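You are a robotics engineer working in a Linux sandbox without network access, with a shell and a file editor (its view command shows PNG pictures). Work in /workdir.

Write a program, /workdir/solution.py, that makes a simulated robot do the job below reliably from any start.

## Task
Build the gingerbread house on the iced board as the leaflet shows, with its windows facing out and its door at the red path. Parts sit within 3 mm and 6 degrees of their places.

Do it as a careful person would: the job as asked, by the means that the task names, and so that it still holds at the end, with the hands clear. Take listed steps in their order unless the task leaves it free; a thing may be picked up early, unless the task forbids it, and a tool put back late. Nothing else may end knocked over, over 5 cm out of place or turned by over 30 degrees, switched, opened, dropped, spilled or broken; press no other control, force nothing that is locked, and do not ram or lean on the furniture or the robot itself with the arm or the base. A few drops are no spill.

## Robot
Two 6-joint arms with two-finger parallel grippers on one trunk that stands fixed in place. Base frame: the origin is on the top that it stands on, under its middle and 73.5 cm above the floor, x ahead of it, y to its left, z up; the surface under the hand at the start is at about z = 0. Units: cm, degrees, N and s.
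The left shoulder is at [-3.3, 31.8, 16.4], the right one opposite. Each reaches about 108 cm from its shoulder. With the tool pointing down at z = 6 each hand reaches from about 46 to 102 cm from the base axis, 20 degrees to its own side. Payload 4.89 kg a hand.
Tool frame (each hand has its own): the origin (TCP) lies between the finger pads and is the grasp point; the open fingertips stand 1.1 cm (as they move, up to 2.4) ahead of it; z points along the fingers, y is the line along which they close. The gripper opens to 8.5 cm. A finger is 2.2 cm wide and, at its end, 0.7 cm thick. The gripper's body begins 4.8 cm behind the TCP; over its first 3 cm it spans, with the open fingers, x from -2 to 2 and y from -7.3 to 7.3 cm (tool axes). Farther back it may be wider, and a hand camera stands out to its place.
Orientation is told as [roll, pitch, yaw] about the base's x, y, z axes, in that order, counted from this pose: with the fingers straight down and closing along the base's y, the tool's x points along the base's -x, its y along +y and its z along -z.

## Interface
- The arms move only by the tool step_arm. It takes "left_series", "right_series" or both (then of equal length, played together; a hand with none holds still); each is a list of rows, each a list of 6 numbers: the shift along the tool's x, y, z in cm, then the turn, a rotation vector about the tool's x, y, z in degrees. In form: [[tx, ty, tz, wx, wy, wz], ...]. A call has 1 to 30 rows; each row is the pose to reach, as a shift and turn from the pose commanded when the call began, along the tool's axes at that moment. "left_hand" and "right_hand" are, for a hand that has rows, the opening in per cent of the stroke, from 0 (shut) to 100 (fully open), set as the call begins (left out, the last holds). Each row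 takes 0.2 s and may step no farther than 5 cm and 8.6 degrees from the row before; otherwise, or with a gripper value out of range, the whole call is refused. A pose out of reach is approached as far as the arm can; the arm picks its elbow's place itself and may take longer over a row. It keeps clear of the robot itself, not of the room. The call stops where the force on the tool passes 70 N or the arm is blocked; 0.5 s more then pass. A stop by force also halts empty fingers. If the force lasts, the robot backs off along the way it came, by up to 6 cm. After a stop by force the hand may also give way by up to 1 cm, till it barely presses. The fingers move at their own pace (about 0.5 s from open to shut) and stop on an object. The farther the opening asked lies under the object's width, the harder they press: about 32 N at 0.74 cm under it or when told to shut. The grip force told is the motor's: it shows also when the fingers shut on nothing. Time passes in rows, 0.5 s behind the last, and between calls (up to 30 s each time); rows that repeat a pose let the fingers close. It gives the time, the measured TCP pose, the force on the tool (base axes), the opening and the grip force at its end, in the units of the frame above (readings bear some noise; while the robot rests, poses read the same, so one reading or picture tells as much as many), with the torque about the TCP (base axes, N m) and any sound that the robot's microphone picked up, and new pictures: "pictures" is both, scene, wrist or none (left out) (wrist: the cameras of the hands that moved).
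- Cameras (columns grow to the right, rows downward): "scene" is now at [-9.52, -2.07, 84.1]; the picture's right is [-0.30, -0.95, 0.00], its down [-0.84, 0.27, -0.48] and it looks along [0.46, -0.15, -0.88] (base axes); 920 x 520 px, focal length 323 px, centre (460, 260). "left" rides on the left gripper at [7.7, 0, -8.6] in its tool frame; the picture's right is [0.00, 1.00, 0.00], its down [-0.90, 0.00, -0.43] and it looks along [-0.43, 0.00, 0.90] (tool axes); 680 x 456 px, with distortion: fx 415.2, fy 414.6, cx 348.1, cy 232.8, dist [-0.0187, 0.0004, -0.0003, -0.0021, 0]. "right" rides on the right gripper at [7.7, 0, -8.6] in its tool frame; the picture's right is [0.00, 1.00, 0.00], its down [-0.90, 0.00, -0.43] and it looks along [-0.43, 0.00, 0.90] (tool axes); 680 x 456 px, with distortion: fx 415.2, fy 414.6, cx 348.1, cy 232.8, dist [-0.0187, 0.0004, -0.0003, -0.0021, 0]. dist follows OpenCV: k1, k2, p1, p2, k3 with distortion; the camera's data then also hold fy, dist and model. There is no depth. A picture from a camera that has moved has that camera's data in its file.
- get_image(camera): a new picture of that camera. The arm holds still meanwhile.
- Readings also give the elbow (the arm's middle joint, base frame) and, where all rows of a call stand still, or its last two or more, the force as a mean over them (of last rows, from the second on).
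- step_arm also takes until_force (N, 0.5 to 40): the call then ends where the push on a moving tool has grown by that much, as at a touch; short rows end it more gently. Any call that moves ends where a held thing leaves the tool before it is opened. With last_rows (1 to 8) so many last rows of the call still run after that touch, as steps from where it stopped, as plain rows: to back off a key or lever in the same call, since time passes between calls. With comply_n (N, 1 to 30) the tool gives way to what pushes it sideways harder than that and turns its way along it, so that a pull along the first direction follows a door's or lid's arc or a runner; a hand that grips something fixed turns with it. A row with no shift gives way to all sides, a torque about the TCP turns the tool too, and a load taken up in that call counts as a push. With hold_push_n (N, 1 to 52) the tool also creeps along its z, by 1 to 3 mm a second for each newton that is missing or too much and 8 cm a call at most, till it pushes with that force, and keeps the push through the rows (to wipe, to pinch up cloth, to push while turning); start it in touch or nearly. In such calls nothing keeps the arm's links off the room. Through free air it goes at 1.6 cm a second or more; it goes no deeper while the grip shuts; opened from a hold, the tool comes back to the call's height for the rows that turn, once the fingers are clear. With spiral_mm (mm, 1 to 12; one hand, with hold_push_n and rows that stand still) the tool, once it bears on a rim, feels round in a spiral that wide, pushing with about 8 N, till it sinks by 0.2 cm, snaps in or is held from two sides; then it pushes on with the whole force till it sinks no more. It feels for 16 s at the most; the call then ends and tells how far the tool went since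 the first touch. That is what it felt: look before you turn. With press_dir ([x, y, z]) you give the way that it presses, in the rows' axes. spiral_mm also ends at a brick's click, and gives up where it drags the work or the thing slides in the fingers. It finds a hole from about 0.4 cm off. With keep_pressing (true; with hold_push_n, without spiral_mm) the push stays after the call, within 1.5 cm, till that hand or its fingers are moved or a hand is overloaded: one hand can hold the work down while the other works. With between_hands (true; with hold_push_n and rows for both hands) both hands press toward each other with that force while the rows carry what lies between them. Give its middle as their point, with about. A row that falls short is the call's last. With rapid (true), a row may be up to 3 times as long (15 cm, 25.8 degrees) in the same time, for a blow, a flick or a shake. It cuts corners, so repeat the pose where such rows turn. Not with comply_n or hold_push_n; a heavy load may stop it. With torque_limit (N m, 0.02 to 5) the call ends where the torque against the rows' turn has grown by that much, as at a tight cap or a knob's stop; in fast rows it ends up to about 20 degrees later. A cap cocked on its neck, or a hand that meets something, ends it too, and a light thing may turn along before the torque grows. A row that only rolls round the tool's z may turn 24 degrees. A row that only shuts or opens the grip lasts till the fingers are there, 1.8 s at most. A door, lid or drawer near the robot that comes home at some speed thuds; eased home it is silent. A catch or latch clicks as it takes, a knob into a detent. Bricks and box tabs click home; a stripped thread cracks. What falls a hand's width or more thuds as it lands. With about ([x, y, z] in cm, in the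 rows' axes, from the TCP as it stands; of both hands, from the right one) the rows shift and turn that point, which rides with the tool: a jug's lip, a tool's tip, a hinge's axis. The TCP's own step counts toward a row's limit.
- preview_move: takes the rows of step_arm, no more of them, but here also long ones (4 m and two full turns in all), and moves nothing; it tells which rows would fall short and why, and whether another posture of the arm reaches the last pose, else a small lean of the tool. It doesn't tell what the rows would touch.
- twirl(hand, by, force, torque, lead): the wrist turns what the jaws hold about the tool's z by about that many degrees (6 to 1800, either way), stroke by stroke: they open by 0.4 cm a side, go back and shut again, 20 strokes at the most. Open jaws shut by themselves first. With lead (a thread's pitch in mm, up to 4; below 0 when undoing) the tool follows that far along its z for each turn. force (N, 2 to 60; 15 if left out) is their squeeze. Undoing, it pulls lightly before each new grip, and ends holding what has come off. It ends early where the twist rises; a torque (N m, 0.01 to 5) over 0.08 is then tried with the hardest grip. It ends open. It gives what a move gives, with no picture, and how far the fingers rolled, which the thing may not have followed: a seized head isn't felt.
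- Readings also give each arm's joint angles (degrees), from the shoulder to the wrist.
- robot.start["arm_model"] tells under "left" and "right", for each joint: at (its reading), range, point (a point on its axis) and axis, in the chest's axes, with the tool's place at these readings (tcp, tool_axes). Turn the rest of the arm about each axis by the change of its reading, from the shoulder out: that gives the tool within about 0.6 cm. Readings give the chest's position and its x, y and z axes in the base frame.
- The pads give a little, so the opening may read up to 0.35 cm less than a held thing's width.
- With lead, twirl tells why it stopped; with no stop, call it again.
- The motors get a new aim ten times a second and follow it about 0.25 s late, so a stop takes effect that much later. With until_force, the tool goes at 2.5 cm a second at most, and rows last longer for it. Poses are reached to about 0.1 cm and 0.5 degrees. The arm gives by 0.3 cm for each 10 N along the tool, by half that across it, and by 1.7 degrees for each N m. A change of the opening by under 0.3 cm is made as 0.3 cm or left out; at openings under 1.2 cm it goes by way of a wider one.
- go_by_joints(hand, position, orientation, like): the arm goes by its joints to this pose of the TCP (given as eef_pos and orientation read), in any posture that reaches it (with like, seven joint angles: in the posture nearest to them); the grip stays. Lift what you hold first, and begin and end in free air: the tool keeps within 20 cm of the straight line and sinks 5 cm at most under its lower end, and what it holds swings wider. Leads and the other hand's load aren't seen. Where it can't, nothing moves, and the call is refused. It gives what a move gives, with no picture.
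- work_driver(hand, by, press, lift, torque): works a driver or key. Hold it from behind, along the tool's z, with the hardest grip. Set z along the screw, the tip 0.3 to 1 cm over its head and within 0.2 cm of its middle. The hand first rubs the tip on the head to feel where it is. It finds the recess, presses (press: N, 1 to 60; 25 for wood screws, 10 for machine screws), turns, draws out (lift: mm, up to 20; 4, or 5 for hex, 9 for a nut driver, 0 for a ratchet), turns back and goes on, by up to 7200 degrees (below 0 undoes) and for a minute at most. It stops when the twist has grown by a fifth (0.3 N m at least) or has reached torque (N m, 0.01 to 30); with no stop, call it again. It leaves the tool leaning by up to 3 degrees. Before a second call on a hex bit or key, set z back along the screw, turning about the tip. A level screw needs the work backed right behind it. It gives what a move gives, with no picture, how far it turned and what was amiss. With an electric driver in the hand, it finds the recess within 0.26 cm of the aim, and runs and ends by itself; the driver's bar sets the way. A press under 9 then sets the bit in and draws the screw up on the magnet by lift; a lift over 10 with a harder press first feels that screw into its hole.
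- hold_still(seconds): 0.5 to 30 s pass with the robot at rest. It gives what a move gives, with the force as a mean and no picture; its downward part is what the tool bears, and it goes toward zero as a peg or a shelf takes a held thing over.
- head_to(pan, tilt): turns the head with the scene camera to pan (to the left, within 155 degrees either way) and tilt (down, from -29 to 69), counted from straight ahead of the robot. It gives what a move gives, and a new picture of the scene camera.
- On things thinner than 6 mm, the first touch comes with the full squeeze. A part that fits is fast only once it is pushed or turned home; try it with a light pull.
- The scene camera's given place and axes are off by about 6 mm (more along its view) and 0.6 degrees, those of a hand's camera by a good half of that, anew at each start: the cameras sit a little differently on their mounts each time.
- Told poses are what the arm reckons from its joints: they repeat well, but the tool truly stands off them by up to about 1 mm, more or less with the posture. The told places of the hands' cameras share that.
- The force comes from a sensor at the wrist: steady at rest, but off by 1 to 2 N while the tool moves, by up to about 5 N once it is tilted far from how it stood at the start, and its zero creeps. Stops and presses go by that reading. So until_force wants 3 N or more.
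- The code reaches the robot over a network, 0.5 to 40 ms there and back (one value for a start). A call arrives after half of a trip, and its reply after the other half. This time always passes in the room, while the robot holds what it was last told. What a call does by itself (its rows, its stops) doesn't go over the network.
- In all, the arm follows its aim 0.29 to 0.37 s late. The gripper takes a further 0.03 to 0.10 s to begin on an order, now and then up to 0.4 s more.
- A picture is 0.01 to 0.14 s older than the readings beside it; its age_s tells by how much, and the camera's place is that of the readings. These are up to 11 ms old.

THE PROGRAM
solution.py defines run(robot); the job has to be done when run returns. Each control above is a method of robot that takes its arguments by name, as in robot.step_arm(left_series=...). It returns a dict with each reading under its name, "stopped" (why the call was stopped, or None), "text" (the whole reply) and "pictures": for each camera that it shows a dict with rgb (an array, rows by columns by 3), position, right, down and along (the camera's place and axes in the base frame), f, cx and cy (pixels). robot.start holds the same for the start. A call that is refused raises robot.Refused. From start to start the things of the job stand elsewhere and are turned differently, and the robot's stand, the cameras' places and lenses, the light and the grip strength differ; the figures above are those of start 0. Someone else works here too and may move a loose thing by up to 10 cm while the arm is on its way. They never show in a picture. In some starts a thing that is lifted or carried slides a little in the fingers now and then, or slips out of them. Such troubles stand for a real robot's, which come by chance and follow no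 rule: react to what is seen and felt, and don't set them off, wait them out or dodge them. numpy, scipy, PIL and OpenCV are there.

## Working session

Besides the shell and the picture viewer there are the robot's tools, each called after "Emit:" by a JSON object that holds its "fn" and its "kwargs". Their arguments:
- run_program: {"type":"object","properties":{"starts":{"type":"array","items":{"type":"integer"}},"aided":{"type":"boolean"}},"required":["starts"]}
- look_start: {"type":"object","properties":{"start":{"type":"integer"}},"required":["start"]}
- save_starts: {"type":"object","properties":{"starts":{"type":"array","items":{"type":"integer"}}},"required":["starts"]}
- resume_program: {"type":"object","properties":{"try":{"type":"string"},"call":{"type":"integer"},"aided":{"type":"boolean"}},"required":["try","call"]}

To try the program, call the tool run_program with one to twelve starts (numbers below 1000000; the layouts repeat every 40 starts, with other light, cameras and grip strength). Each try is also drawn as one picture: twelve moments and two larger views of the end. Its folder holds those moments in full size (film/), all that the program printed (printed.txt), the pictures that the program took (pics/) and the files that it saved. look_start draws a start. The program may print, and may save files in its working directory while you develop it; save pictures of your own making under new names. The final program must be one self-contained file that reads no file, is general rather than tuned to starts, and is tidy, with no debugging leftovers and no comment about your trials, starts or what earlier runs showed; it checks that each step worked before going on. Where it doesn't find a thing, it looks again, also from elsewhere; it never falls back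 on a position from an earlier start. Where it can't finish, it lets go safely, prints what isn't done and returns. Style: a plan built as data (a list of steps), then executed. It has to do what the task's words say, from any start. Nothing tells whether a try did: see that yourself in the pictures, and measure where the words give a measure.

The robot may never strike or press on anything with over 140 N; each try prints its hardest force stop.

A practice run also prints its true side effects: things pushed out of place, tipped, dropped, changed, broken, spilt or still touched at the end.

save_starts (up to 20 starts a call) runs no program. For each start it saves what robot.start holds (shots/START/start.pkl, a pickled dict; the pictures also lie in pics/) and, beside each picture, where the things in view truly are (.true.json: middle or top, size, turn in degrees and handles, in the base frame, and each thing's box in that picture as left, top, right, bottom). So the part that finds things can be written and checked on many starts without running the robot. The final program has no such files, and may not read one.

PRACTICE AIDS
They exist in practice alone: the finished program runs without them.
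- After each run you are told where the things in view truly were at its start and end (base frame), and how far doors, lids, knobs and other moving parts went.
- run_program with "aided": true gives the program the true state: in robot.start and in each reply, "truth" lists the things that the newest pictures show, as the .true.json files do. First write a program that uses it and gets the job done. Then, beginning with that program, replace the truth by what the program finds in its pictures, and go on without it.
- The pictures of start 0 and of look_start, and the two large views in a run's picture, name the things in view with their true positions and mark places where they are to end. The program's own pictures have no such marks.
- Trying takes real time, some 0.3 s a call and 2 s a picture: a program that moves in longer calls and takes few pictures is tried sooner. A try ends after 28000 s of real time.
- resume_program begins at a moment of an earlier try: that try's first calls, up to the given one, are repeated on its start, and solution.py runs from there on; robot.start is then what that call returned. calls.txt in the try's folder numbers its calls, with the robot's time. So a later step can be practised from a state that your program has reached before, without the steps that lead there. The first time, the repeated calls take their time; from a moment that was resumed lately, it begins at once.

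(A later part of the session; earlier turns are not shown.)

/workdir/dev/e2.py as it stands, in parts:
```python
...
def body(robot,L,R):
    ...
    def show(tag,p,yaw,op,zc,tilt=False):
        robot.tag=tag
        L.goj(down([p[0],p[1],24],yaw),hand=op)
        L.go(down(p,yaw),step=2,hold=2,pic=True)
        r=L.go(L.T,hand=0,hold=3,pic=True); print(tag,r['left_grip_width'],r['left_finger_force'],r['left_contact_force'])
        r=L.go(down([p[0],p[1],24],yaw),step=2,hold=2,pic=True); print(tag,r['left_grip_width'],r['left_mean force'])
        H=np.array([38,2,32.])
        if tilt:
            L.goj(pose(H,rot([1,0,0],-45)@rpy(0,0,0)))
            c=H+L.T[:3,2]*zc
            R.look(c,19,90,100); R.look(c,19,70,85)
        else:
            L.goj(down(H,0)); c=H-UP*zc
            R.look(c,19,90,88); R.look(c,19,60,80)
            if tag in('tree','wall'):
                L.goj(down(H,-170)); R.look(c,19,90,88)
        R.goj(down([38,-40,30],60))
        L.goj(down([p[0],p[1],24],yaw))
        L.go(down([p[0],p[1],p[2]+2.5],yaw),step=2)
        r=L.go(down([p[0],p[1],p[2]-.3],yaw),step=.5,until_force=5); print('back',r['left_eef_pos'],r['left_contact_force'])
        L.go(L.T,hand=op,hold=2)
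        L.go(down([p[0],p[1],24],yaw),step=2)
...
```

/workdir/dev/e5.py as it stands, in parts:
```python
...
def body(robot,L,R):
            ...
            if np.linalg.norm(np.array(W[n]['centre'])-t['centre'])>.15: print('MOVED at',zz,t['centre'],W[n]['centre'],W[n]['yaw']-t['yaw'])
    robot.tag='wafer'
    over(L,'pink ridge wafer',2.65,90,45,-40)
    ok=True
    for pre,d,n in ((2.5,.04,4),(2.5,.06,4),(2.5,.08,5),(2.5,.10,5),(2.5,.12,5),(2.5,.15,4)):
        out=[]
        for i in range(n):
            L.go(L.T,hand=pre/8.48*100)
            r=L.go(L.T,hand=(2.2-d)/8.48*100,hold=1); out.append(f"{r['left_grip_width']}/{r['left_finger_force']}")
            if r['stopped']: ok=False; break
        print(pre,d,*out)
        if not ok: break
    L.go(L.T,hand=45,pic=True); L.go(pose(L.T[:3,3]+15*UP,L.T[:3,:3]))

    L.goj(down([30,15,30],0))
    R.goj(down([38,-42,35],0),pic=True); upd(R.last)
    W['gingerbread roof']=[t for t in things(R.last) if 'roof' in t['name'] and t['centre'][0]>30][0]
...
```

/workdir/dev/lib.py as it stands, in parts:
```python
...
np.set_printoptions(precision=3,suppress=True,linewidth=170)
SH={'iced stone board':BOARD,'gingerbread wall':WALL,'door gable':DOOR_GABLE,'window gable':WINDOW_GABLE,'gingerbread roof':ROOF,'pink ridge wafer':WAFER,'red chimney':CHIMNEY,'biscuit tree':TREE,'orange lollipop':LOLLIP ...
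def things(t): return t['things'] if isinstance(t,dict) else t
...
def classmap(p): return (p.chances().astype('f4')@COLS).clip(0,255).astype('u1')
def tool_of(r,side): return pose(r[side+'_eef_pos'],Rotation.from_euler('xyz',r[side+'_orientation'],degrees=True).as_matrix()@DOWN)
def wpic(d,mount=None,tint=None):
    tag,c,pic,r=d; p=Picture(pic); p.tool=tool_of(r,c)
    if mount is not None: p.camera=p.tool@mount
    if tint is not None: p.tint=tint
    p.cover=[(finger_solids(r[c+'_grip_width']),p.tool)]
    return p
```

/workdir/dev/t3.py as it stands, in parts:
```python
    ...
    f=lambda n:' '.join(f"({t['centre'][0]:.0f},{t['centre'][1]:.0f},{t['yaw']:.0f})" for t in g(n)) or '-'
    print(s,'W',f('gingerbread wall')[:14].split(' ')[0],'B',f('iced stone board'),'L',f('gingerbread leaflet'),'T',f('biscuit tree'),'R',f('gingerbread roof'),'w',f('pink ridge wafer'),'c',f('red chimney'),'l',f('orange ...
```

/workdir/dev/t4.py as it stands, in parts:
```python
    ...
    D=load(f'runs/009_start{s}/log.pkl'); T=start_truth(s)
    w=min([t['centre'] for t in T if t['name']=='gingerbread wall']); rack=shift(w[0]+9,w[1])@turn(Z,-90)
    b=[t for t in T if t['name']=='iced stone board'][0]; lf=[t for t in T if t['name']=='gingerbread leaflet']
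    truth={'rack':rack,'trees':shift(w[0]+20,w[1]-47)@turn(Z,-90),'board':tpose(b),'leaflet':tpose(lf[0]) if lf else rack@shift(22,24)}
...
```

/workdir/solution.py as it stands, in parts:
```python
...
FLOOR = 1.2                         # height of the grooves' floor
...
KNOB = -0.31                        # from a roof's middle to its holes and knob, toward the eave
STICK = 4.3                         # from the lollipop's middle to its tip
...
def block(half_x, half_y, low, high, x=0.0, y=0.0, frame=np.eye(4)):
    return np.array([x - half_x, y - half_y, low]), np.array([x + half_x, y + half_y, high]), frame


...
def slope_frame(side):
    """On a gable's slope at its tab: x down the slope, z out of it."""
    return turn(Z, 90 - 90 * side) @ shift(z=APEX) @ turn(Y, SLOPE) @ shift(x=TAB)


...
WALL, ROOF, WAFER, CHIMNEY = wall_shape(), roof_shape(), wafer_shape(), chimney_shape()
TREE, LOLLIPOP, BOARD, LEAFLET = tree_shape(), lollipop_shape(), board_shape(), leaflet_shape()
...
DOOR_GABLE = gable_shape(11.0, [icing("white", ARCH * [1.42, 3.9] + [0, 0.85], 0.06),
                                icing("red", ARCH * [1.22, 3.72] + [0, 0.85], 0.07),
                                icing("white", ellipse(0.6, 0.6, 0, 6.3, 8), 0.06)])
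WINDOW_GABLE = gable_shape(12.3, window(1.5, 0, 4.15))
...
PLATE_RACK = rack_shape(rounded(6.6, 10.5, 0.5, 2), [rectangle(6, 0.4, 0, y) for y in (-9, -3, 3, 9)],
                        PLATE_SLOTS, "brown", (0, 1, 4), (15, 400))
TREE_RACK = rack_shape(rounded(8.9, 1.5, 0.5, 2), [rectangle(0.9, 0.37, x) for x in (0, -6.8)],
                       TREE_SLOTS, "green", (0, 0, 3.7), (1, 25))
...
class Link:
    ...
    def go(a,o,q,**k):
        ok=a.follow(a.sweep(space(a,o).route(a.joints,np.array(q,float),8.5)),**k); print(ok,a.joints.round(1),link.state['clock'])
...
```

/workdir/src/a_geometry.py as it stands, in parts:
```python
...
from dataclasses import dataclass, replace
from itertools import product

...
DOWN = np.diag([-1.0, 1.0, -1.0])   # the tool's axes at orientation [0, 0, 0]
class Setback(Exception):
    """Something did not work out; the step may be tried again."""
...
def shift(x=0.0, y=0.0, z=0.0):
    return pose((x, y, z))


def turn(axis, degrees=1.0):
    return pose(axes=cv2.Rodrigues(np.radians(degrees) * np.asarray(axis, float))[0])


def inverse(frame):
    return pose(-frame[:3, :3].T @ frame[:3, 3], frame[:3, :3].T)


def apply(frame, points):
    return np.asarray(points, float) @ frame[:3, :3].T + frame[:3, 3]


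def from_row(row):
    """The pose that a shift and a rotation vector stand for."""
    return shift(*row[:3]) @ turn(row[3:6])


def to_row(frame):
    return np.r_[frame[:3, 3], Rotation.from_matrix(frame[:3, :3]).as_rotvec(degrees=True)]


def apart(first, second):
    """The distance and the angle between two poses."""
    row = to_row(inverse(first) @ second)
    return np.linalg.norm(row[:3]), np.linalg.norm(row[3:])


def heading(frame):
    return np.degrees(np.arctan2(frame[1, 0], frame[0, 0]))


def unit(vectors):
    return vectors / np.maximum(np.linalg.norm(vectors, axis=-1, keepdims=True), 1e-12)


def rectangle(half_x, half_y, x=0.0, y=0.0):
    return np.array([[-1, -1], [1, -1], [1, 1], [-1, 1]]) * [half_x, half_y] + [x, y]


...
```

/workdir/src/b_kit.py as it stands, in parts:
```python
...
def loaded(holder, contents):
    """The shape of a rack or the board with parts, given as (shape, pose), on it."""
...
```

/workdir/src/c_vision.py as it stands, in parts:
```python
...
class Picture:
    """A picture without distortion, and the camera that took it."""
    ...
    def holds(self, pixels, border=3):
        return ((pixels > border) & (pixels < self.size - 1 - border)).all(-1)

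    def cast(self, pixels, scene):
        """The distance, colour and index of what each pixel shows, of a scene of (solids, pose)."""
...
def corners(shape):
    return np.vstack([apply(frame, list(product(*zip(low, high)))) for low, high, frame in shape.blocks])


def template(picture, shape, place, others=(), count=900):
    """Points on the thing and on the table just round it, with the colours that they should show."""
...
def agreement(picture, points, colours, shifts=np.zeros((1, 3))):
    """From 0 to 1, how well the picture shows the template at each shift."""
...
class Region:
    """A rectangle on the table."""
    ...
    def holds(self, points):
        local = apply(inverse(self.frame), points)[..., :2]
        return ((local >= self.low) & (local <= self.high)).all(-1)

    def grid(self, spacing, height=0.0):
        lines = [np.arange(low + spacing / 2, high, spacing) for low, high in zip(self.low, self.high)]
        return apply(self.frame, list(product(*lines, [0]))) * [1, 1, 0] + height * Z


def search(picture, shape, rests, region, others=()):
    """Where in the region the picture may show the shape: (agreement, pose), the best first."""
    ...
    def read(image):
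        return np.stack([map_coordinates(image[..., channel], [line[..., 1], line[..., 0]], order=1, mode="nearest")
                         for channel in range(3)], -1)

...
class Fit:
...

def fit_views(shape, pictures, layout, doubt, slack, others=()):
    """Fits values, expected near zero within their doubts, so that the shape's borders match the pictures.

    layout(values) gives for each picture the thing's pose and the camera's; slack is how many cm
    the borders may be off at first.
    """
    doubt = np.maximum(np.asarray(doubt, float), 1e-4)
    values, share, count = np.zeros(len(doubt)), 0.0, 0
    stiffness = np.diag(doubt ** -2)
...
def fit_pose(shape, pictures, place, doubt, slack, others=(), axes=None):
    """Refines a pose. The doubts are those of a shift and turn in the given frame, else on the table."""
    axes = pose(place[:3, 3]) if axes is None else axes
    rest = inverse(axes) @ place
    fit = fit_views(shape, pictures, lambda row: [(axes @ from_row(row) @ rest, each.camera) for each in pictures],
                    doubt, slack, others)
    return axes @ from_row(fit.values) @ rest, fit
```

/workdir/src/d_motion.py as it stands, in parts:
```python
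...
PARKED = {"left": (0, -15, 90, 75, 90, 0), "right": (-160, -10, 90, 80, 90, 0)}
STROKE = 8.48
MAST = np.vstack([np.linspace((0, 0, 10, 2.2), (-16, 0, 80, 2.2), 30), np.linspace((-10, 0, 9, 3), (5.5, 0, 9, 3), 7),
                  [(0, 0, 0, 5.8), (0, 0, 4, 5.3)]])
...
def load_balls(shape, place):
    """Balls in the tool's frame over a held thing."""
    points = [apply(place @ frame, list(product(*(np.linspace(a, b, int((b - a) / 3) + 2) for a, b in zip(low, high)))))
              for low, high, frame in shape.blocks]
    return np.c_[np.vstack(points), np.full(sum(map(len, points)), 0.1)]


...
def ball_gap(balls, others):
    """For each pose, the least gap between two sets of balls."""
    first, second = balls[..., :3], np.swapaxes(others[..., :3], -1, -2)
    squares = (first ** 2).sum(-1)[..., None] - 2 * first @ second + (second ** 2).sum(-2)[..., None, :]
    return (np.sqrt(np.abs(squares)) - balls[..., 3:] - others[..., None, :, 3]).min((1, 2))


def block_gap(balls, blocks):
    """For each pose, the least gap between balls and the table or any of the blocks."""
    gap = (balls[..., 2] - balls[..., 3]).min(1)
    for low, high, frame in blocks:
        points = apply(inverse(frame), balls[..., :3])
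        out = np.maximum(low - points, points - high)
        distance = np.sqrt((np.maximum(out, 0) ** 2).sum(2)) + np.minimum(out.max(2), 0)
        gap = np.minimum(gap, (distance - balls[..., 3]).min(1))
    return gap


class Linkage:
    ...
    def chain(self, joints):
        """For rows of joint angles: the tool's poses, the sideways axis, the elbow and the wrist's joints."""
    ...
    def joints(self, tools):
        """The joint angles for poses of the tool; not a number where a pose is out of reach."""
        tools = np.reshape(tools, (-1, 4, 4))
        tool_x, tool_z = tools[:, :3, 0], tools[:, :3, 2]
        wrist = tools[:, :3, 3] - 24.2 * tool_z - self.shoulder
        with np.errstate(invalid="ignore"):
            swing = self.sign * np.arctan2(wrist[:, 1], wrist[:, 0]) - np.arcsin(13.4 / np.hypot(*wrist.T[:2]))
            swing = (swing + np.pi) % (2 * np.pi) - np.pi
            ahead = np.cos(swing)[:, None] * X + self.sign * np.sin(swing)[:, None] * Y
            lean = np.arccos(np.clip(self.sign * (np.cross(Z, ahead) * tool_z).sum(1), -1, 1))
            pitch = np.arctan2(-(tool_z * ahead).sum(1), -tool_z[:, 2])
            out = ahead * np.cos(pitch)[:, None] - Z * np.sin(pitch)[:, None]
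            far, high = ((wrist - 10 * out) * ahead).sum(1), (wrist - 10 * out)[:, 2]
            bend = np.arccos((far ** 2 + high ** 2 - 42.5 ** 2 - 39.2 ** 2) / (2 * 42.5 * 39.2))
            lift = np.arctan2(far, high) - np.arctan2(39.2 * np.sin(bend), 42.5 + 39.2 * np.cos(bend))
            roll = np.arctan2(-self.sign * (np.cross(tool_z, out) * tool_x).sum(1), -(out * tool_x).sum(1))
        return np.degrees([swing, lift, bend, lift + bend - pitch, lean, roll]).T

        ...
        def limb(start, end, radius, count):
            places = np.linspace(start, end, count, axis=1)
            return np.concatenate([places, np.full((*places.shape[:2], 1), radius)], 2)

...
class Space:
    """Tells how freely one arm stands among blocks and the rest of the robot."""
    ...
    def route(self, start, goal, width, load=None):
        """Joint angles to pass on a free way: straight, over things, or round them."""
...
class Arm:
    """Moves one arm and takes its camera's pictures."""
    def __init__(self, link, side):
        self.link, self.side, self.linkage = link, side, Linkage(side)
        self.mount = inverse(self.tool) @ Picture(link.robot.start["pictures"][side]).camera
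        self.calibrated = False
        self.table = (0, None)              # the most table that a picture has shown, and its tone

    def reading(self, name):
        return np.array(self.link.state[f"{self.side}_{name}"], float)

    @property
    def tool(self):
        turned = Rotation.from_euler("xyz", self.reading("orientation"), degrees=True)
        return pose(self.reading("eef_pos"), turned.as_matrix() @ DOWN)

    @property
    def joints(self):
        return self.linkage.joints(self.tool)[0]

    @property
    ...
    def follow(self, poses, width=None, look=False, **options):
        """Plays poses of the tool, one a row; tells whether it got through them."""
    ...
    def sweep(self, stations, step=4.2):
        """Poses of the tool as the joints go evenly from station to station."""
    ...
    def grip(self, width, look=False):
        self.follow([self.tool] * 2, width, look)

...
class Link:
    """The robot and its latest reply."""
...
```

```bash
cd /workdir && python - <<'EOF'
p='src/c_vision.py'; s=open(p).read()
s+='''

def identify(picture, shape, rests, region, others=()):
    """The likeliest pose of the shape in the region, and from 0 to 1 how well the picture bears it out."""
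    best, tried = (None, 0.0), []
    for mark, place in search(picture, shape, rests, region, others):
        if len(tried) < 4 and mark > 0.3 and all((np.array(apart(place, old)) > (1.5, 20)).any() for old in tried):
            tried.append(place)
            slack = 0.02 * np.linalg.norm(place[:3, 3] - picture.camera[:3, 3])
            place, fit = fit_pose(shape, [picture], place, (1, 1, 0.4 * slack, 0.4, 0.4, 5), slack, others)
            mark = fit.share * agreement(picture, *template(picture, shape, place, others, 2500))[0]
            best = max(best, (place, mark * in_view(picture, shape, place, others)), key=lambda pair: pair[1])
    return best


def in_view(picture, shape, place, others):
    """1 where at least half of the thing's outline lies in plain view, else less."""
    points = apply(place, corners(shape))
    pixels = picture.pixels(points)
    clear = picture.cast(pixels, list(others))[0] > np.linalg.norm(points - picture.camera[:3, 3], axis=1) - 1
    return min(1.0, 2 * np.mean(picture.holds(pixels) & clear))
'''
open(p,'w').write(s)
p='src/d_motion.py'; s=open(p).read()
s=s.replace('''    """For each pose, the least gap between balls and the table or any of the blocks."""
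    gap = (balls[..., 2] - balls[..., 3]).min(1)''','''    """For each pose, the least gap between balls and any of the blocks; the table may be grazed."""
    gap = 4 * (balls[..., 2] - balls[..., 3]).min(1)''')
s=s.replace('''    @property
    def joints(self):''','''    pose = tool                             # as the holder of a part

    @property
    def joints(self):''')
open(p,'w').write(s)
EOF
cat > src/e_plan.py <<'EOF'


# ------------------------------------------------------------------ the plan

PINCH = 1.35                        # how far ahead of the TCP the pads take a part


@dataclass(eq=False)
class Kind:
    """How one kind of part is held."""
    name: str
    shape: Shape
    grasps: list                    # (cost, the tool's pose in the part's frame)
    thickness: float                # between the fingers
    squeezes: tuple                 # how far under that the fingers are sent, the gentlest first
    hold: float                     # the grip force that is enough
    rest: np.ndarray = None         # how it lies on the table, if it comes loose
    flat: bool = True               # the pads square it up


@dataclass
class Step:
    name: str
    kind: Kind
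    seats: list                     # poses on the board, any of which will do
    depth: float                    # how far it slides in, along its own z


def grasps(pinches, yaws, tilts, floor=-9.0):
    """Ways to pinch a part, with the fingertips above the floor; upright ones and early pinches cost least."""
    ways = []
    for (rank, pinch), yaw, tilt in product(enumerate(pinches), yaws, tilts):
        lowest = 1.1 * (np.cos(np.radians(tilt)) + abs(np.sin(np.radians(tilt))))
        place = shift(*pinch[:2], max(pinch[2], floor + lowest))
        ways.append((0.4 * rank + abs(tilt - tilts[0]) / 15,
                     place @ turn(Z, yaw) @ pose(axes=DOWN) @ turn(Y, tilt) @ shift(z=-PINCH)))
    return ways


def plate_kind(name, shape, pinches):
    return Kind(name, shape, grasps(pinches, (0, 180), TILTS), 0.6, (0.35, 0.6), 6)


def turns(place, step):
    return [place @ turn(Z, yaw) for yaw in range(0, 360, step)]


TILTS = (0, 15, -15, 30, -30, 45, -45)
WALLS = plate_kind("wall", WALL, [(0, 0, 4.9), (0, 0, 5.5), (2, 0, 4.9), (-2, 0, 4.9)])
BACKS = plate_kind("window gable", WINDOW_GABLE, [(0, 0, 7.2), (0, 0, 7.9)])
FRONTS = plate_kind("door gable", DOOR_GABLE, [(0, 0, 6.8), (0, 0, 7.6), (0, 0, 8.4)])
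TREES = plate_kind("tree", TREE, [(0, 0, 3.8), (0, 0, 4.6)])
ROOFS = Kind("roof", ROOF, grasps([(KNOB, 0, 1.85)], range(0, 360, 15), TILTS[:5], 0.75), 1.56, (0.5, 0.8), 10,
             shift(), flat=False)
WAFERS = Kind("wafer", WAFER, grasps([(0, y, 1.35) for y in (0, 1.5, -1.5)], (90, -90), TILTS, 0.25), 2.2,
              (0.08, 0.1, 0.12, 0.14, 0.16, 0.18), 1.2, shift())
CHIMNEYS = Kind("chimney", CHIMNEY, grasps([(0, 0, 1.95)], range(0, 360, 90), TILTS), 2.0, (0.2, 0.25, 0.3), 3,
                shift())
LOLLIPOPS = Kind("lollipop", LOLLIPOP, grasps([(0, 0.6, 0)], [-90], (-40, -50, -30, -60, -70, -90, -110, -130)),
                 2.2, (0.6, 0.9), 10, shift(z=1.1) @ turn(X, 95), flat=False)

GROUND = shift(z=FLOOR)
PLAN = [
    Step("left wall", WALLS, [GROUND @ shift(x=-3.6) @ turn(Z, -90)], 0.8),
    Step("right wall", WALLS, [GROUND @ shift(x=3.6) @ turn(Z, 90)], 0.8),
    Step("window gable", BACKS, [GROUND @ shift(y=4) @ turn(Z, 180)], 6.0),
    Step("door gable", FRONTS, [GROUND @ shift(y=-4)], 6.0),
    Step("left roof", ROOFS, [GROUND @ slope_frame(-1) @ shift(x=-KNOB)], 1.0),
    Step("right roof", ROOFS, [GROUND @ slope_frame(1) @ shift(x=-KNOB)], 1.0),
    Step("ridge wafer", WAFERS, turns(GROUND @ shift(z=9.3), 180), 3.0),
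    Step("chimney", CHIMNEYS, [GROUND @ shift(0, 4, 10.8)], 1.5),
    Step("left tree", TREES, turns(GROUND @ shift(-9, -4.5), 180), 0.8),
    Step("right tree", TREES, turns(GROUND @ shift(9, 3), 180), 0.8),
    Step("lollipop", LOLLIPOPS, turns(GROUND @ shift(8.5, -5.8, STICK), 15), 0.8),
]

# What the racks hold, and where.
SLOTS = {
    PLATE_RACK: [(kind, shift(0, y, 0.4)) for kind, y in zip((WALLS, WALLS, FRONTS, BACKS), (-9, -3, 3, 9))],
    TREE_RACK: [(TREES, shift(x, 0, 0.4)) for x in (0, -6.8)],
}

# The bench as counted from the plate rack: the room's walls, the other set and its leaflet, and the kit's area.
KEEP_OUT = [((-200, -150, 0), (-86, 60, 200)), ((-200, 37, 0), (200, 60, 200)),
            ((-86, -22, 0), (-15, 37, 14.5)), ((-86, 13, 0), (-20, 37, 28))]
KIT_AREA = ((-12, -42), (62, 34))
EOF
cat > src/f_site.py <<'EOF'


# ------------------------------------------------------------------ the site

@dataclass(eq=False)
class Thing:
    shape: Shape
    place: np.ndarray               # its pose, counted from its holder's if it has one
    holder: object = None           # a rack, the board or an arm
    kind: Kind = None

    @property
    def pose(self):
        return self.place if self.holder is None else self.holder.pose @ self.place

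    @property
    def middle(self):
        return apply(self.pose, corners(self.shape)).mean(0)

    def put(self, place, holder):
        self.place, self.holder = place if holder is None else inverse(holder.pose) @ place, holder


class Site:
    """What is known of the things on the table."""

    def __init__(self):
        self.things, self.bench = [], None

    def all(self, shape):
        return [thing for thing in self.things if thing.shape is shape]

    def on(self, holder):
        return [thing for thing in self.things if thing.holder is holder]

    def whole(self, thing):
        return loaded(thing.shape, [(part.shape, part.place) for part in self.on(thing)])

    def scene(self, but=None):
        return [(thing.shape.solids, thing.pose) for thing in self.things
                if but is None or but not in (thing, thing.holder)]

    def blocks(self, but=None):
        """The room that everything else takes, with a reserve round what may have been moved."""
        if self.bench is None:
            return [(np.array([-99, 52.5, 0]), np.full(3, 200), np.eye(4)),
                    (np.array([62, -200, 0]), np.full(3, 200), np.eye(4)), block(26, 99, 0, 28, x=36)]
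        unknown = [] if self.all(LEAFLET) else [((-20, 8, 0), (70, 37, 28))]
        blocks = [(np.array(low), np.array(high), self.bench) for low, high in KEEP_OUT + unknown]
        for thing in self.things:
            if thing is not but:
                reserve = 1.0 if thing.shape is LEAFLET else 0.2 if thing.holder is None and thing.kind else 0.0
                blocks += [(low - reserve, high + reserve, thing.pose @ frame)
                           for low, high, frame in thing.shape.blocks]
        return blocks

    def area(self):
        return Region(self.bench, *KIT_AREA)

    def rests(self, shape):
        """The poses, at the origin, in which a thing may stand or lie on the table."""
        if shape is LEAFLET:
            return [turn(Z, heading(self.bench))]
        rest = next((step.kind.rest for step in PLAN if step.kind.shape is shape), np.eye(4))
        return [turn(Z, yaw) @ rest for yaw in np.arange(0, shape.period, 20)]

    def missing(self):
        """The shapes still to be found, the large ones first."""
        wanted = [PLATE_RACK, BOARD, LEAFLET, TREE_RACK]
        wanted += [step.kind.shape for step in PLAN if step.kind.rest is not None]
        for thing in self.things:
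            if thing.shape in wanted:
                wanted.remove(thing.shape)
        return wanted

    def discover(self, picture, shape, region):
        """Adds a thing of this shape, and a rack's parts with it, if the picture shows one not yet known."""
        slots = SLOTS.get(shape, [])
        whole = loaded(shape, [(kind.shape, place) for kind, place in slots])
        place, mark = identify(picture, whole, self.rests(shape), region, self.scene())
        if mark < 0.42:
            return None
        thing = Thing(shape, place, kind=next((step.kind for step in PLAN if step.kind.shape is shape), None))
        self.things += [thing] + [Thing(kind.shape, slot, thing, kind) for kind, slot in slots]
        return thing

    def measure(self, pictures, thing, doubt, slack):
        """The thing's pose as the pictures show it near where it should be, else None."""
        whole, others = self.whole(thing), self.scene(thing)
        place, fit = fit_pose(whole, pictures, thing.pose, doubt, slack, others)
        return place if fit.share > 0.5 else None

    def refind(self, picture, thing, reach=13.0):
        """Follows a thing on the table to where the picture shows it; tells whether it does."""
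        tilt = 6 if thing.shape is LOLLIPOP else 0.2
        place = self.measure([picture], thing, (0.4, 0.4, 0.06, tilt, tilt, 3), 0.5)
        if place is None:
            near = Region(pose(thing.middle), (-reach, -reach), (reach, reach))
            place, mark = identify(picture, self.whole(thing), self.rests(thing.shape), near, self.scene(thing))
            if mark < 0.42:
                return False
        thing.place = place
        return True
EOF
cat > src/g_builder.py <<'EOF'


# -------------------------------------------------------- getting about, looking

class Scout:
    """Moves the arms about the site, one at a time, and finds what is on it."""

    def __init__(self, robot):
        self.link, self.site = Link(robot), Site()
        self.arms = [Arm(self.link, side) for side in ("left", "right")]

    @property
    def board(self):
        return self.site.all(BOARD)[0]

    def other(self, arm):
        return self.arms[arm is self.arms[0]]

    def load(self, arm):
        return next(iter(self.site.on(arm)), None)

    def space(self, arm, but=None, parked=True):
        """The arm's room, with the other arm parked or where it is."""
        other = self.other(arm)
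        body = other.body(PARKED[other.side] if parked else other.joints)
        return Space(arm.linkage, self.site.blocks(but), np.vstack([MAST, body]))

    def drive(self, arm, joints, width=None, look=False):
        part = self.load(arm)
        load = None if part is None else load_balls(part.shape, part.place)
        way = self.space(arm, part, parked=False).route(arm.joints, joints, max(arm.width, width or 0), load)
        if not arm.follow(arm.sweep(way), width, look):
            raise Setback(f"the {arm.side} arm was stopped on its way")

    def park(self, arm):
        if np.abs(arm.joints - PARKED[arm.side]).max() > 3:
            self.drive(arm, np.array(PARKED[arm.side], float))

    def travel(self, arm, tool, width=None):
        """Brings the tool there, with the other arm out of the way, and takes a picture."""
        self.park(self.other(arm))
        self.drive(arm, arm.linkage.joints(tool)[0], width, look=True)
        return arm.picture()

    def effort(self, arm, joints):
        """About how long it takes to get there, in tens of seconds."""
        other = self.other(arm)
        return (np.abs((joints - arm.joints) * [1, 1, 1, 0.7, 0.5, 0.5]).max(-1)
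                + np.abs(other.joints - PARKED[other.side]).max()) / 200

    def views(self, arm, spots, distance, tilts=(0, -20, 20)):
        """(effort, tool) for the free poses from which the arm's camera has one of the spots in its middle."""
        aim = pose(-apply(arm.mount, distance * Z))
        tools = np.array([pose(spot) @ turn(Z, yaw) @ pose(axes=DOWN) @ turn(Y, tilt) @ aim
                          for spot, yaw, tilt in product(spots, range(0, 360, 30), tilts)])
        joints = arm.linkage.joints(tools)
        free = self.space(arm).gap(joints, STROKE) > 2
        return list(zip(self.effort(arm, joints[free]), tools[free]))

    def sees(self, arm, tool, points, but=None):
        """Which of the points the camera would show, past the things and the robot."""
        camera, space = tool @ arm.mount, self.space(arm, but)
        ahead = apply(inverse(camera), points)
        seen = (np.abs(ahead[:, 0]) < 0.7 * ahead[:, 2]) & (np.abs(ahead[:, 1] / ahead[:, 2] + 0.15) < 0.3)
        if seen.any():
            sight = np.linspace(points[seen], np.broadcast_to(camera[:3, 3], points[seen].shape), 12, axis=1)[:, 1:-3]
            sight = np.concatenate([sight, np.zeros((*sight.shape[:2], 1))], 2)
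            robot = np.vstack([space.rest, *(limb[0] for limb in arm.linkage.balls(arm.linkage.joints(tool))[1:3])])
            seen[seen] = (ball_gap(sight, robot) > 1) & (block_gap(sight, space.blocks) > 0)
        return seen

    def look_at(self, thing, distance, arms=None, tilts=(0, -20, 20)):
        """A picture of the thing from the handiest place that shows it."""
        options = [(effort, arm, tool) for arm in arms or self.arms
                   for effort, tool in self.views(arm, [thing.middle], distance, tilts)]
        for _, arm, tool in sorted(options, key=lambda option: option[0]):
            if self.sees(arm, tool, thing.middle[None] + 2 * Z, thing)[0]:
                return self.travel(arm, tool, STROKE)
        raise Setback("found no place to look from")

    def scout(self, region, count=9):
        """Pictures of the region, each of what has been seen least so far."""
        cells = region.grid(4, 1.0)
        worth = np.ones(len(cells))
        for _ in range(count):
            options = [(effort, arm, tool) for arm in self.arms
                       for effort, tool in self.views(arm, region.grid(12), 42)]
            options = options[::len(options) // 150 + 1]
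            if not options:
                return
            seen = [self.sees(arm, tool, cells) for _, arm, tool in options]
            best = np.argmax([worth[shown].sum() / (2 + option[0]) for shown, option in zip(seen, options)])
            worth[seen[best]] *= 0.1
            yield self.travel(*options[best][1:], STROKE)

    def find_bench(self):
        """Clears the head's view and finds the plate rack, from which the bench is laid out."""
        for arm in self.arms:
            arm.follow(arm.line(shift(z=max(0, 42 - arm.tool[2, 3])) @ arm.tool))
        for arm in self.arms:
            self.park(arm)
        ahead = Region(np.eye(4), (10, -70), (62, 45))
        overviews = (Picture(self.link.call("head_to", pan=pan, tilt=tilt)["pictures"]["scene"])
                     for pan, tilt in ((-25, 58), (10, 50), (-55, 50)))
        for picture in chain(overviews, self.scout(ahead)):
            rack = self.site.discover(picture, PLATE_RACK, ahead)
            if rack:
                self.site.bench = rack.pose
                self.site.things = []
                rack = self.site.discover(self.look_at(rack, 40, tilts=(0, -20)), PLATE_RACK, ahead)
            if rack:
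                self.site.bench = pose(rack.pose[:3, 3] * [1, 1, 0]) @ turn(Z, heading(rack.pose))
                return picture
        raise Setback("found no rack with the walls and gables")

    def take_stock(self):
        """Looks over the kit's area till everything is found."""
        pictures = self.scout(self.site.area())
        while self.site.missing():
            picture = next(pictures, None)
            if picture is None:
                raise Setback("did not find all of the kit")
            for shape in self.site.missing():
                self.site.discover(picture, shape, self.site.area())

    def calibrate(self, arm):
        """Finds how the camera truly sits on the hand, from varied views of the board or the plate rack."""
        for thing in (self.board, self.site.all(PLATE_RACK)[0]):
            spots = apply(thing.pose, np.c_[rectangle(4.5, 3.5), np.full(4, 2)])
            options = [tool for _, tool in sorted(self.views(arm, spots, 24), key=lambda view: view[0])]
            if len(options) >= 12:
                break
        else:
            return
        tools = options[:1]
        while len(tools) < 6:
            tools.append(max(options, key=lambda tool: min(np.dot(apart(tool, old), [4, 1]) for old in tools)))
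        tools.sort(key=lambda tool: arm.linkage.joints(tool)[0, 5] * np.sign(-arm.joints[5]))
        pictures = [self.travel(arm, tool, STROKE) for tool in tools]
        if not self.site.refind(pictures[-1], thing):
            raise Setback("lost sight of the board")
        flat = pose(thing.pose[:3, 3] * [1, 1, 0]) @ turn(Z, heading(thing.pose))
        fit = fit_views(self.site.whole(thing), pictures,
                        lambda row: [(flat @ from_row(row[:6]), each.tool @ arm.mount @ from_row(row[6:]))
                                     for each in pictures],
                        (1, 1, 0.06, 0.1, 0.1, 3, 0.4, 0.4, 0.4, 0.5, 0.5, 0.5), 1.0, self.site.scene(thing))
        if fit.share < 0.5:
            raise Setback("the views of the board disagree")
        thing.place, arm.mount = flat @ from_row(fit.values[:6]), arm.mount @ from_row(fit.values[6:])
        arm.calibrated = True


# ------------------------------------------------------------------ building

@dataclass
class Move:
    """One way to carry a part to a new place."""
    cost: float
    arm: Arm
    part: Thing
    grasp: np.ndarray
    goal: np.ndarray


class Builder(Scout):
    BACK_OFF = 7.5                          # from a grasp to where the hand looks at it

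    def costs(self, arm, part, place, way, depth):
        """For each grasp, how tight it is to take or leave the part there; it comes and goes along the way."""
        kind, space = part.kind, self.space(arm, part)
        tools = place @ np.array([grasp for _, grasp in kind.grasps])
        gaps, swing = np.full(len(tools), 9.0), 0
        stations = [(tools @ shift(z=-back), kind.thickness + 2) for back in np.linspace(0, self.BACK_OFF, 4)]
        stations += [(pose(out * way) @ tools, kind.thickness) for out in np.linspace(1, depth + 2, 3)]
        for poses, width in stations:
            good = gaps > 0
            if good.any():
                joints = arm.linkage.joints(poses)
                gaps[good] = np.minimum(gaps[good], space.gap(joints[good], width))
                swing = np.abs(joints - arm.linkage.joints(tools)).max(1)
                gaps[~(swing < 40)] = -1
        return np.where(gaps > 0, 3 * np.maximum(0, 1 - gaps), np.inf)

    def best_move(self, part, start, goals, depth, arms):
        """The cheapest way to take the part from one pose to any of the goals, else None."""
        moves, lift = [], 0 if part.holder is None else 1.2
        for arm in arms:
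            taking = self.costs(arm, part, start, Z, lift) + [cost for cost, _ in part.kind.grasps]
            for goal in goals if np.isfinite(taking).any() else ():
                costs = taking + self.costs(arm, part, goal, goal[:3, 2] if depth else Z, depth)
                for index in np.flatnonzero(np.isfinite(costs)):
                    grasp = part.kind.grasps[index][1]
                    first, last = arm.linkage.joints([start @ grasp, goal @ grasp])
                    effort = self.effort(arm, first) + np.abs(last - first).max() / 200
                    moves.append(Move(costs[index] + effort, arm, part, grasp, goal))
        return min(moves, key=lambda move: move.cost, default=None)

    def free_places(self, part, near):
        """Clear spots of the table to lay the part on, the nearest first."""
        spots = Region(self.site.bench, (-8, -36), (52, 10)).grid(3)
        balls = np.c_[spots + Z * 8, np.zeros(len(spots))][:, None]
        reach = np.linalg.norm(corners(part.shape), axis=1).max()
        blocks = [(low - 9 * Z, high + 9 * Z, frame) for low, high, frame in self.site.blocks(part)]
        spots = spots[block_gap(balls, blocks) > reach + 2]
        spots = spots[ball_gap(np.c_[spots, np.zeros(len(spots))][:, None], self.space(self.arms[0]).rest) > reach + 6]
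        return [pose(spot) for spot in spots[np.argsort(np.linalg.norm(spots - near, axis=1))]]

    def choose(self, step):
        """The next move toward this step: into the seat, or else to a spot from which that can be done."""
        parts = [part for part in self.site.all(step.kind.shape) if part.holder is not self.board]
        seats = [self.board.pose @ seat for seat in step.seats]
        sure = [arm for arm in self.arms if arm.calibrated]
        moves = [self.best_move(part, part.pose, seats, step.depth, sure) for part in parts]
        if any(moves):
            return min(filter(None, moves), key=lambda move: move.cost), True
        for part in parts if step.kind.rest is not None else ():
            for spot in self.free_places(part, (part.middle + self.board.middle) / 2)[:40:2]:
                for place in (spot @ turn(Z, yaw) @ step.kind.rest for yaw in range(0, 360, 45)):
                    move = self.best_move(part, part.pose, [place], 0, self.arms)
                    if move and self.best_move(part, place, seats, step.depth, sure):
                        return move, False
        raise Setback(f"found no way to reach the {step.kind.name}")

    def sight(self, picture, part):
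        """Brings the part's pose up to date; gives how far that changed it."""
        before = part.pose
        if part.holder is not None:
            self.site.refind(picture, part.holder)
            place = self.site.measure([picture], part, (0.15, 0.05, 0.02, 0.4, 0.1, 0.4), 0.25)
            if place is not None:
                part.put(place, part.holder)
        elif not self.site.refind(picture, part) and not self.site.refind(self.look_at(part, 32), part):
            self.site.things.remove(part)
            raise Setback(f"the {part.kind.name} is not where it was")
        if part.shape is LOLLIPOP:              # it looks alike all round its stick
            stick = part.pose[:3, 2]
            level = unit(np.cross(Z, stick))
            part.place = pose(part.pose[:3, 3], np.c_[level, np.cross(stick, level), stick])
        return apart(before, part.pose)

    def take(self, move):
        """Closes in on the part, looking again at each stage, grips it and lifts it; False if it has moved."""
        arm, part, kind = move.arm, move.part, move.part.kind
        picture = self.travel(arm, part.pose @ move.grasp @ shift(z=-self.BACK_OFF), kind.thickness + 2)
        for back, leeway, pace in ((3.6, 1.5, 2.0), (0, 0.3, 0.4), (0, 0.4, 0.2)):
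            if (np.array(self.sight(picture, part)) > (leeway, 10)).any():
                arm.follow(arm.line(arm.tool @ shift(z=-4), 2)) if back == 0 else None
                return False
            goal = part.pose @ move.grasp @ shift(z=-back)
            last = pace < 0.3
            if not arm.follow(arm.line(goal, pace), look=not last, **({} if back else {"until_force": 4})):
                arm.follow(arm.line(arm.tool @ shift(z=-5), 2))
                raise Setback(f"the hand touched something on its way to the {kind.name}")
            picture = None if last else arm.picture()
        for squeeze in kind.squeezes:
            arm.grip(max(kind.thickness + 0.4, 1.3))
            arm.grip(kind.thickness - squeeze)
            if arm.reading("finger_force") >= kind.hold:
                break
        else:
            self.let_go(arm, kind)
            raise Setback(f"the fingers found no hold on the {kind.name}")
        off = to_row(inverse(arm.tool) @ part.pose @ move.grasp) * [1, 0, 1, not kind.flat, 1, not kind.flat]
        lift = 2.0 if part.holder is None else 3.2
        part.place, part.holder = from_row(off) @ inverse(move.grasp), arm
        arm.follow(arm.line(shift(z=lift) @ arm.tool, 0.6), look=True)
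        self.check_hold(arm, part)
        return True

    def check_hold(self, arm, part):
        if arm.reading("finger_force") < 0.5 * part.kind.hold:
            raise Setback(f"the {part.kind.name} slipped out")

    def let_go(self, arm, kind):
        arm.grip(kind.thickness + 1.4)
        arm.follow(arm.line(arm.tool @ shift(z=-self.BACK_OFF), 1.5), look=True)

    def lower(self, arm, part, goal, way, heights, force):
        """Lowers the part through these heights over the goal, up to a touch; gives the height that is left."""
        arm.follow([pose(height * way) @ goal @ inverse(part.place) for height in heights], until_force=force)
        return (part.pose[:3, 3] - goal[:3, 3]) @ way

    def lay_down(self, arm, part, goal):
        self.travel(arm, shift(z=2) @ goal @ inverse(part.place))
        self.lower(arm, part, goal, Z, np.r_[1.4, 0.9, np.arange(0.5, 0, -0.08)], 3)
        part.put(goal, None)
        self.let_go(arm, part.kind)

    def seat(self, arm, part, seat, depth):
        """Sets the held part into its seat on the board and lets go."""
        board = self.board
        picture = self.travel(arm, board.pose @ seat @ shift(z=depth + 1.2) @ inverse(part.place))
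        self.check_hold(arm, part)
        seen = self.site.measure([picture], board, (0.15, 0.15, 0.06, 0.1, 0.1, 0.4), 0.3)
        if seen is None:
            raise Setback("the board is not where it was")
        creep = np.r_[np.arange(depth + 0.3, depth - 0.45, -0.06), np.arange(depth - 0.6, 1.1, -0.2),
                      np.arange(min(1.0, depth - 0.5), 0, -0.08), 0]
        for nudge in NUDGES:
            goal = seen @ seat @ shift(*nudge)
            arm.follow(arm.line(goal @ shift(z=depth + 0.4) @ inverse(part.place), 0.6))
            if self.lower(arm, part, goal, goal[:3, 2], creep, 3.5 if part.kind.hold < 5 else 6) < 0.2:
                part.put(board.pose @ seat, board)
                return self.let_go(arm, part.kind)
            arm.follow(arm.line(goal @ shift(z=depth + 0.4) @ inverse(part.place), 0.5))
            self.check_hold(arm, part)
        raise Setback(f"the {part.kind.name} does not go in")

    def check_seated(self, part):
        picture = self.look_at(part, 22, tilts=(-20, -35))
        seen = self.site.measure([picture], self.board, (0.15, 0.15, 0.06, 0.1, 0.1, 0.4), 0.3)
        place = self.site.measure([picture], part, (0.2, 0.2, 0.2, 2, 2, 2), 0.4)

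    def do(self, step):
        for _ in range(8):
            self.take_stock()
            move, final = self.choose(step)
            if not self.take(move):
                continue
            if not final:
                self.lay_down(move.arm, move.part, move.goal)
                continue
            self.seat(move.arm, move.part, inverse(self.board.pose) @ move.goal, step.depth)
            return self.check_seated(move.part)
        raise Setback("too many tries")


NUDGES = [(0, 0), (0.15, 0), (-0.15, 0), (0, 0.15), (0, -0.15), (0.3, 0), (-0.3, 0), (0, 0.3), (0, -0.3)]


def run(robot):
    builder = Builder(robot)
    builder.find_bench()
    builder.take_stock()
    for arm in sorted(builder.arms, key=lambda arm: builder.effort(arm, arm.joints)):
        builder.calibrate(arm)
    for step in PLAN:
        builder.do(step)
    for arm in builder.arms:
        builder.park(arm)
EOF
sed -i 's/^from itertools import product/from itertools import chain, product/' src/a_geometry.py
cat > dev/tail.py <<'EOF'


# ---- dev logging
import pickle, time, traceback, io
np.set_printoptions(precision=2, suppress=True, linewidth=200)
LOG, TXT, CALLS, B = [], [], [0], []
NAME = {WALL: 'gingerbread wall', BOARD: 'iced stone board', DOOR_GABLE: 'door gable', WINDOW_GABLE: 'window gable', ROOF: 'gingerbread roof',
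        WAFER: 'pink ridge wafer', CHIMNEY: 'red chimney', TREE: 'biscuit tree', LOLLIPOP: 'orange lollipop', LEAFLET: 'gingerbread leaflet',
        PLATE_RACK: 'plate rack', TREE_RACK: 'tree rack'}
STACK = []
def note(*a, loud=False):
    s = f"[{CALLS[0]} {B[0].link.state['clock']:.0f}s] " + ' '.join(str(x) for x in a); TXT.append('  ' * len(STACK) + s)
    if loud: print(s)
def brief(x):
    if isinstance(x, np.ndarray) and x.shape == (4, 4): return f"<{x[0,3]:.2f},{x[1,3]:.2f},{x[2,3]:.2f} h{heading(x):.1f} t{np.degrees(np.arccos(np.clip(abs(x[2,2]),0,1))):.1f}>"
    if isinstance(x, Thing): return NAME[x.shape]
    if isinstance(x, Shape): return NAME.get(x, 'whole')
    if isinstance(x, Arm): return x.side
    if isinstance(x, (Kind, Step)): return x.name
    if isinstance(x, Move): return f"Move({x.cost:.2f} {x.arm.side} {brief(x.part)} {brief(x.part.pose)} grasp{brief(x.grasp)} to{brief(x.goal)})"
    if isinstance(x, Fit): return f"Fit({x.values} share {x.share:.2f} n{x.count})"
    if isinstance(x, (Picture, Region)): return ''
    if isinstance(x, (tuple, list)): return '(' + ' '.join(brief(y) for y in x) + ')' if len(x) < 7 else '..'
    if isinstance(x, np.ndarray) and x.size > 8: return '..'
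    if isinstance(x, float): return f'{x:.2f}'
    return str(x)
def trace(owner, name, head=True, nargs=9):
    g = globals(); f = g[name] if owner is None else getattr(owner, name)
    def w(*a, **k):
        args = ' '.join(brief(x) for x in a[0 if owner is None else 1:][:nargs]); t = time.process_time()
        if head: note(name, args)
        STACK.append(name)
        try: r = f(*a, **k)
        except Setback as e:
            STACK.pop()
            if not getattr(e, 'told', 0): e.told = 1; note('SETBACK in', name, e, loud=True)
            raise
        STACK.pop()
        if r is not None or not head: note(name, '' if head else args, '->', brief(r), f'cpu{time.process_time()-t:.1f}' if time.process_time() - t > 1 else '')
        return r
    g.__setitem__(name, w) if owner is None else setattr(owner, name, w)
for n in ('find_bench', 'calibrate', 'look_at'): trace(Scout, n)
for n in [k for k in vars(Builder) if callable(getattr(Builder, k)) and k not in ('costs', 'best_move', 'free_places', 'lower', 'choose')]: trace(Builder, n)
for n in ('lower', 'choose'): trace(Builder, n, False)
trace(None, 'identify', False, 2); trace(None, 'fit_views', False, 1); trace(Site, 'measure', False, 2)
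_fv = fit_views; _raw = _fv.__closure__[[c for c in _fv.__code__.co_freevars].index('f')].cell_contents
def fit_views(*a, **k): return (_raw if STACK and STACK[-1] == 'identify' else _fv)(*a, **k)
_call = Link.call
def call(self, control, **k):
    r = _call(self, control, **k); CALLS[0] += 1; b = B[0]
    side = 'left' if 'left_series' in k else 'right' if 'right_series' in k else None
    if side and (r['stopped'] or 'out of reach' in r['text'] or 'until_force' in k or side + '_hand' in k and len(k[side + '_series']) <= 2):
        note('  .', side, 'w', r[side + '_grip_width'], 'f', r[side + '_finger_force'], 'F', r[side + '_contact_force'], 'z', r[side + '_eef_pos'][2], (r['stopped'] or '')[:70], 'OUT OF REACH' if 'out of reach' in r['text'] else '')
    for line in r['text'].split('\n'):
        if 'sound' in line.lower() or 'heard' in line.lower(): note('  SOUND', line[:100])
    st = {n: v for n, v in r.items() if n != 'pictures'}
    LOG.append(dict(call=CALLS[0], stack=list(STACK), side=side, args={n: v for n, v in k.items() if 'series' not in n}, state=st,
                    pics={c: {n: (v if n != 'rgb' else cv2.imencode('.png', np.asarray(v))[1]) for n, v in p.items()} for c, p in r['pictures'].items()},
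                    mounts={a.side: a.mount for a in b.arms}, tints={a.side: a.table[1] for a in b.arms}, bench=b.site.bench,
                    things=[(NAME[t.shape], t.pose, t.holder.side if isinstance(t.holder, Arm) else NAME[t.holder.shape] if t.holder else None) for t in b.site.things]))
    if r.get('truth') and side:
        T = r['truth']['things'] if isinstance(r['truth'], dict) else r['truth']
        for part in b.site.on([a for a in b.arms if a.side == side][0]):
            c = corners(part.shape); mid = apply(part.pose, (c.min(0) + c.max(0)) / 2)
            near = [t for t in T if t['name'] == NAME[part.shape]]
            if near:
                t = min(near, key=lambda t: np.linalg.norm(t['centre'] - mid))
                note('  TRUE held off (tool)', (t['centre'] - mid) @ part.holder.tool[:3, :3], 'yaw', t['yaw'], 'tilt', t['tilt'], 'vs', brief(part.pose))
    return r
Link.call = call
_init = Scout.__init__
def init(self, robot): B[:] = [self]; _init(self, robot)
Scout.__init__ = init
_run = run
def run(robot):
    try: _run(robot)
    except Exception: print(traceback.format_exc()[-700:])
    finally:
        print('calls', CALLS[0], 'clock', B[0].link.state['clock'], 'cpu', round(time.process_time()))
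        open('trace.txt', 'w').write('\n'.join(TXT)); pickle.dump(LOG, open('log.pkl', 'wb'))
EOF
cat > dev/mk.sh <<'EOF'
#!/bin/sh
cd /workdir; cat src/*.py "$@" > solution.py && python -c "import solution" && wc -l solution.py
EOF
chmod +x dev/mk.sh; dev/mk.sh dev/tail.py
```

```text
1482 solution.py
```

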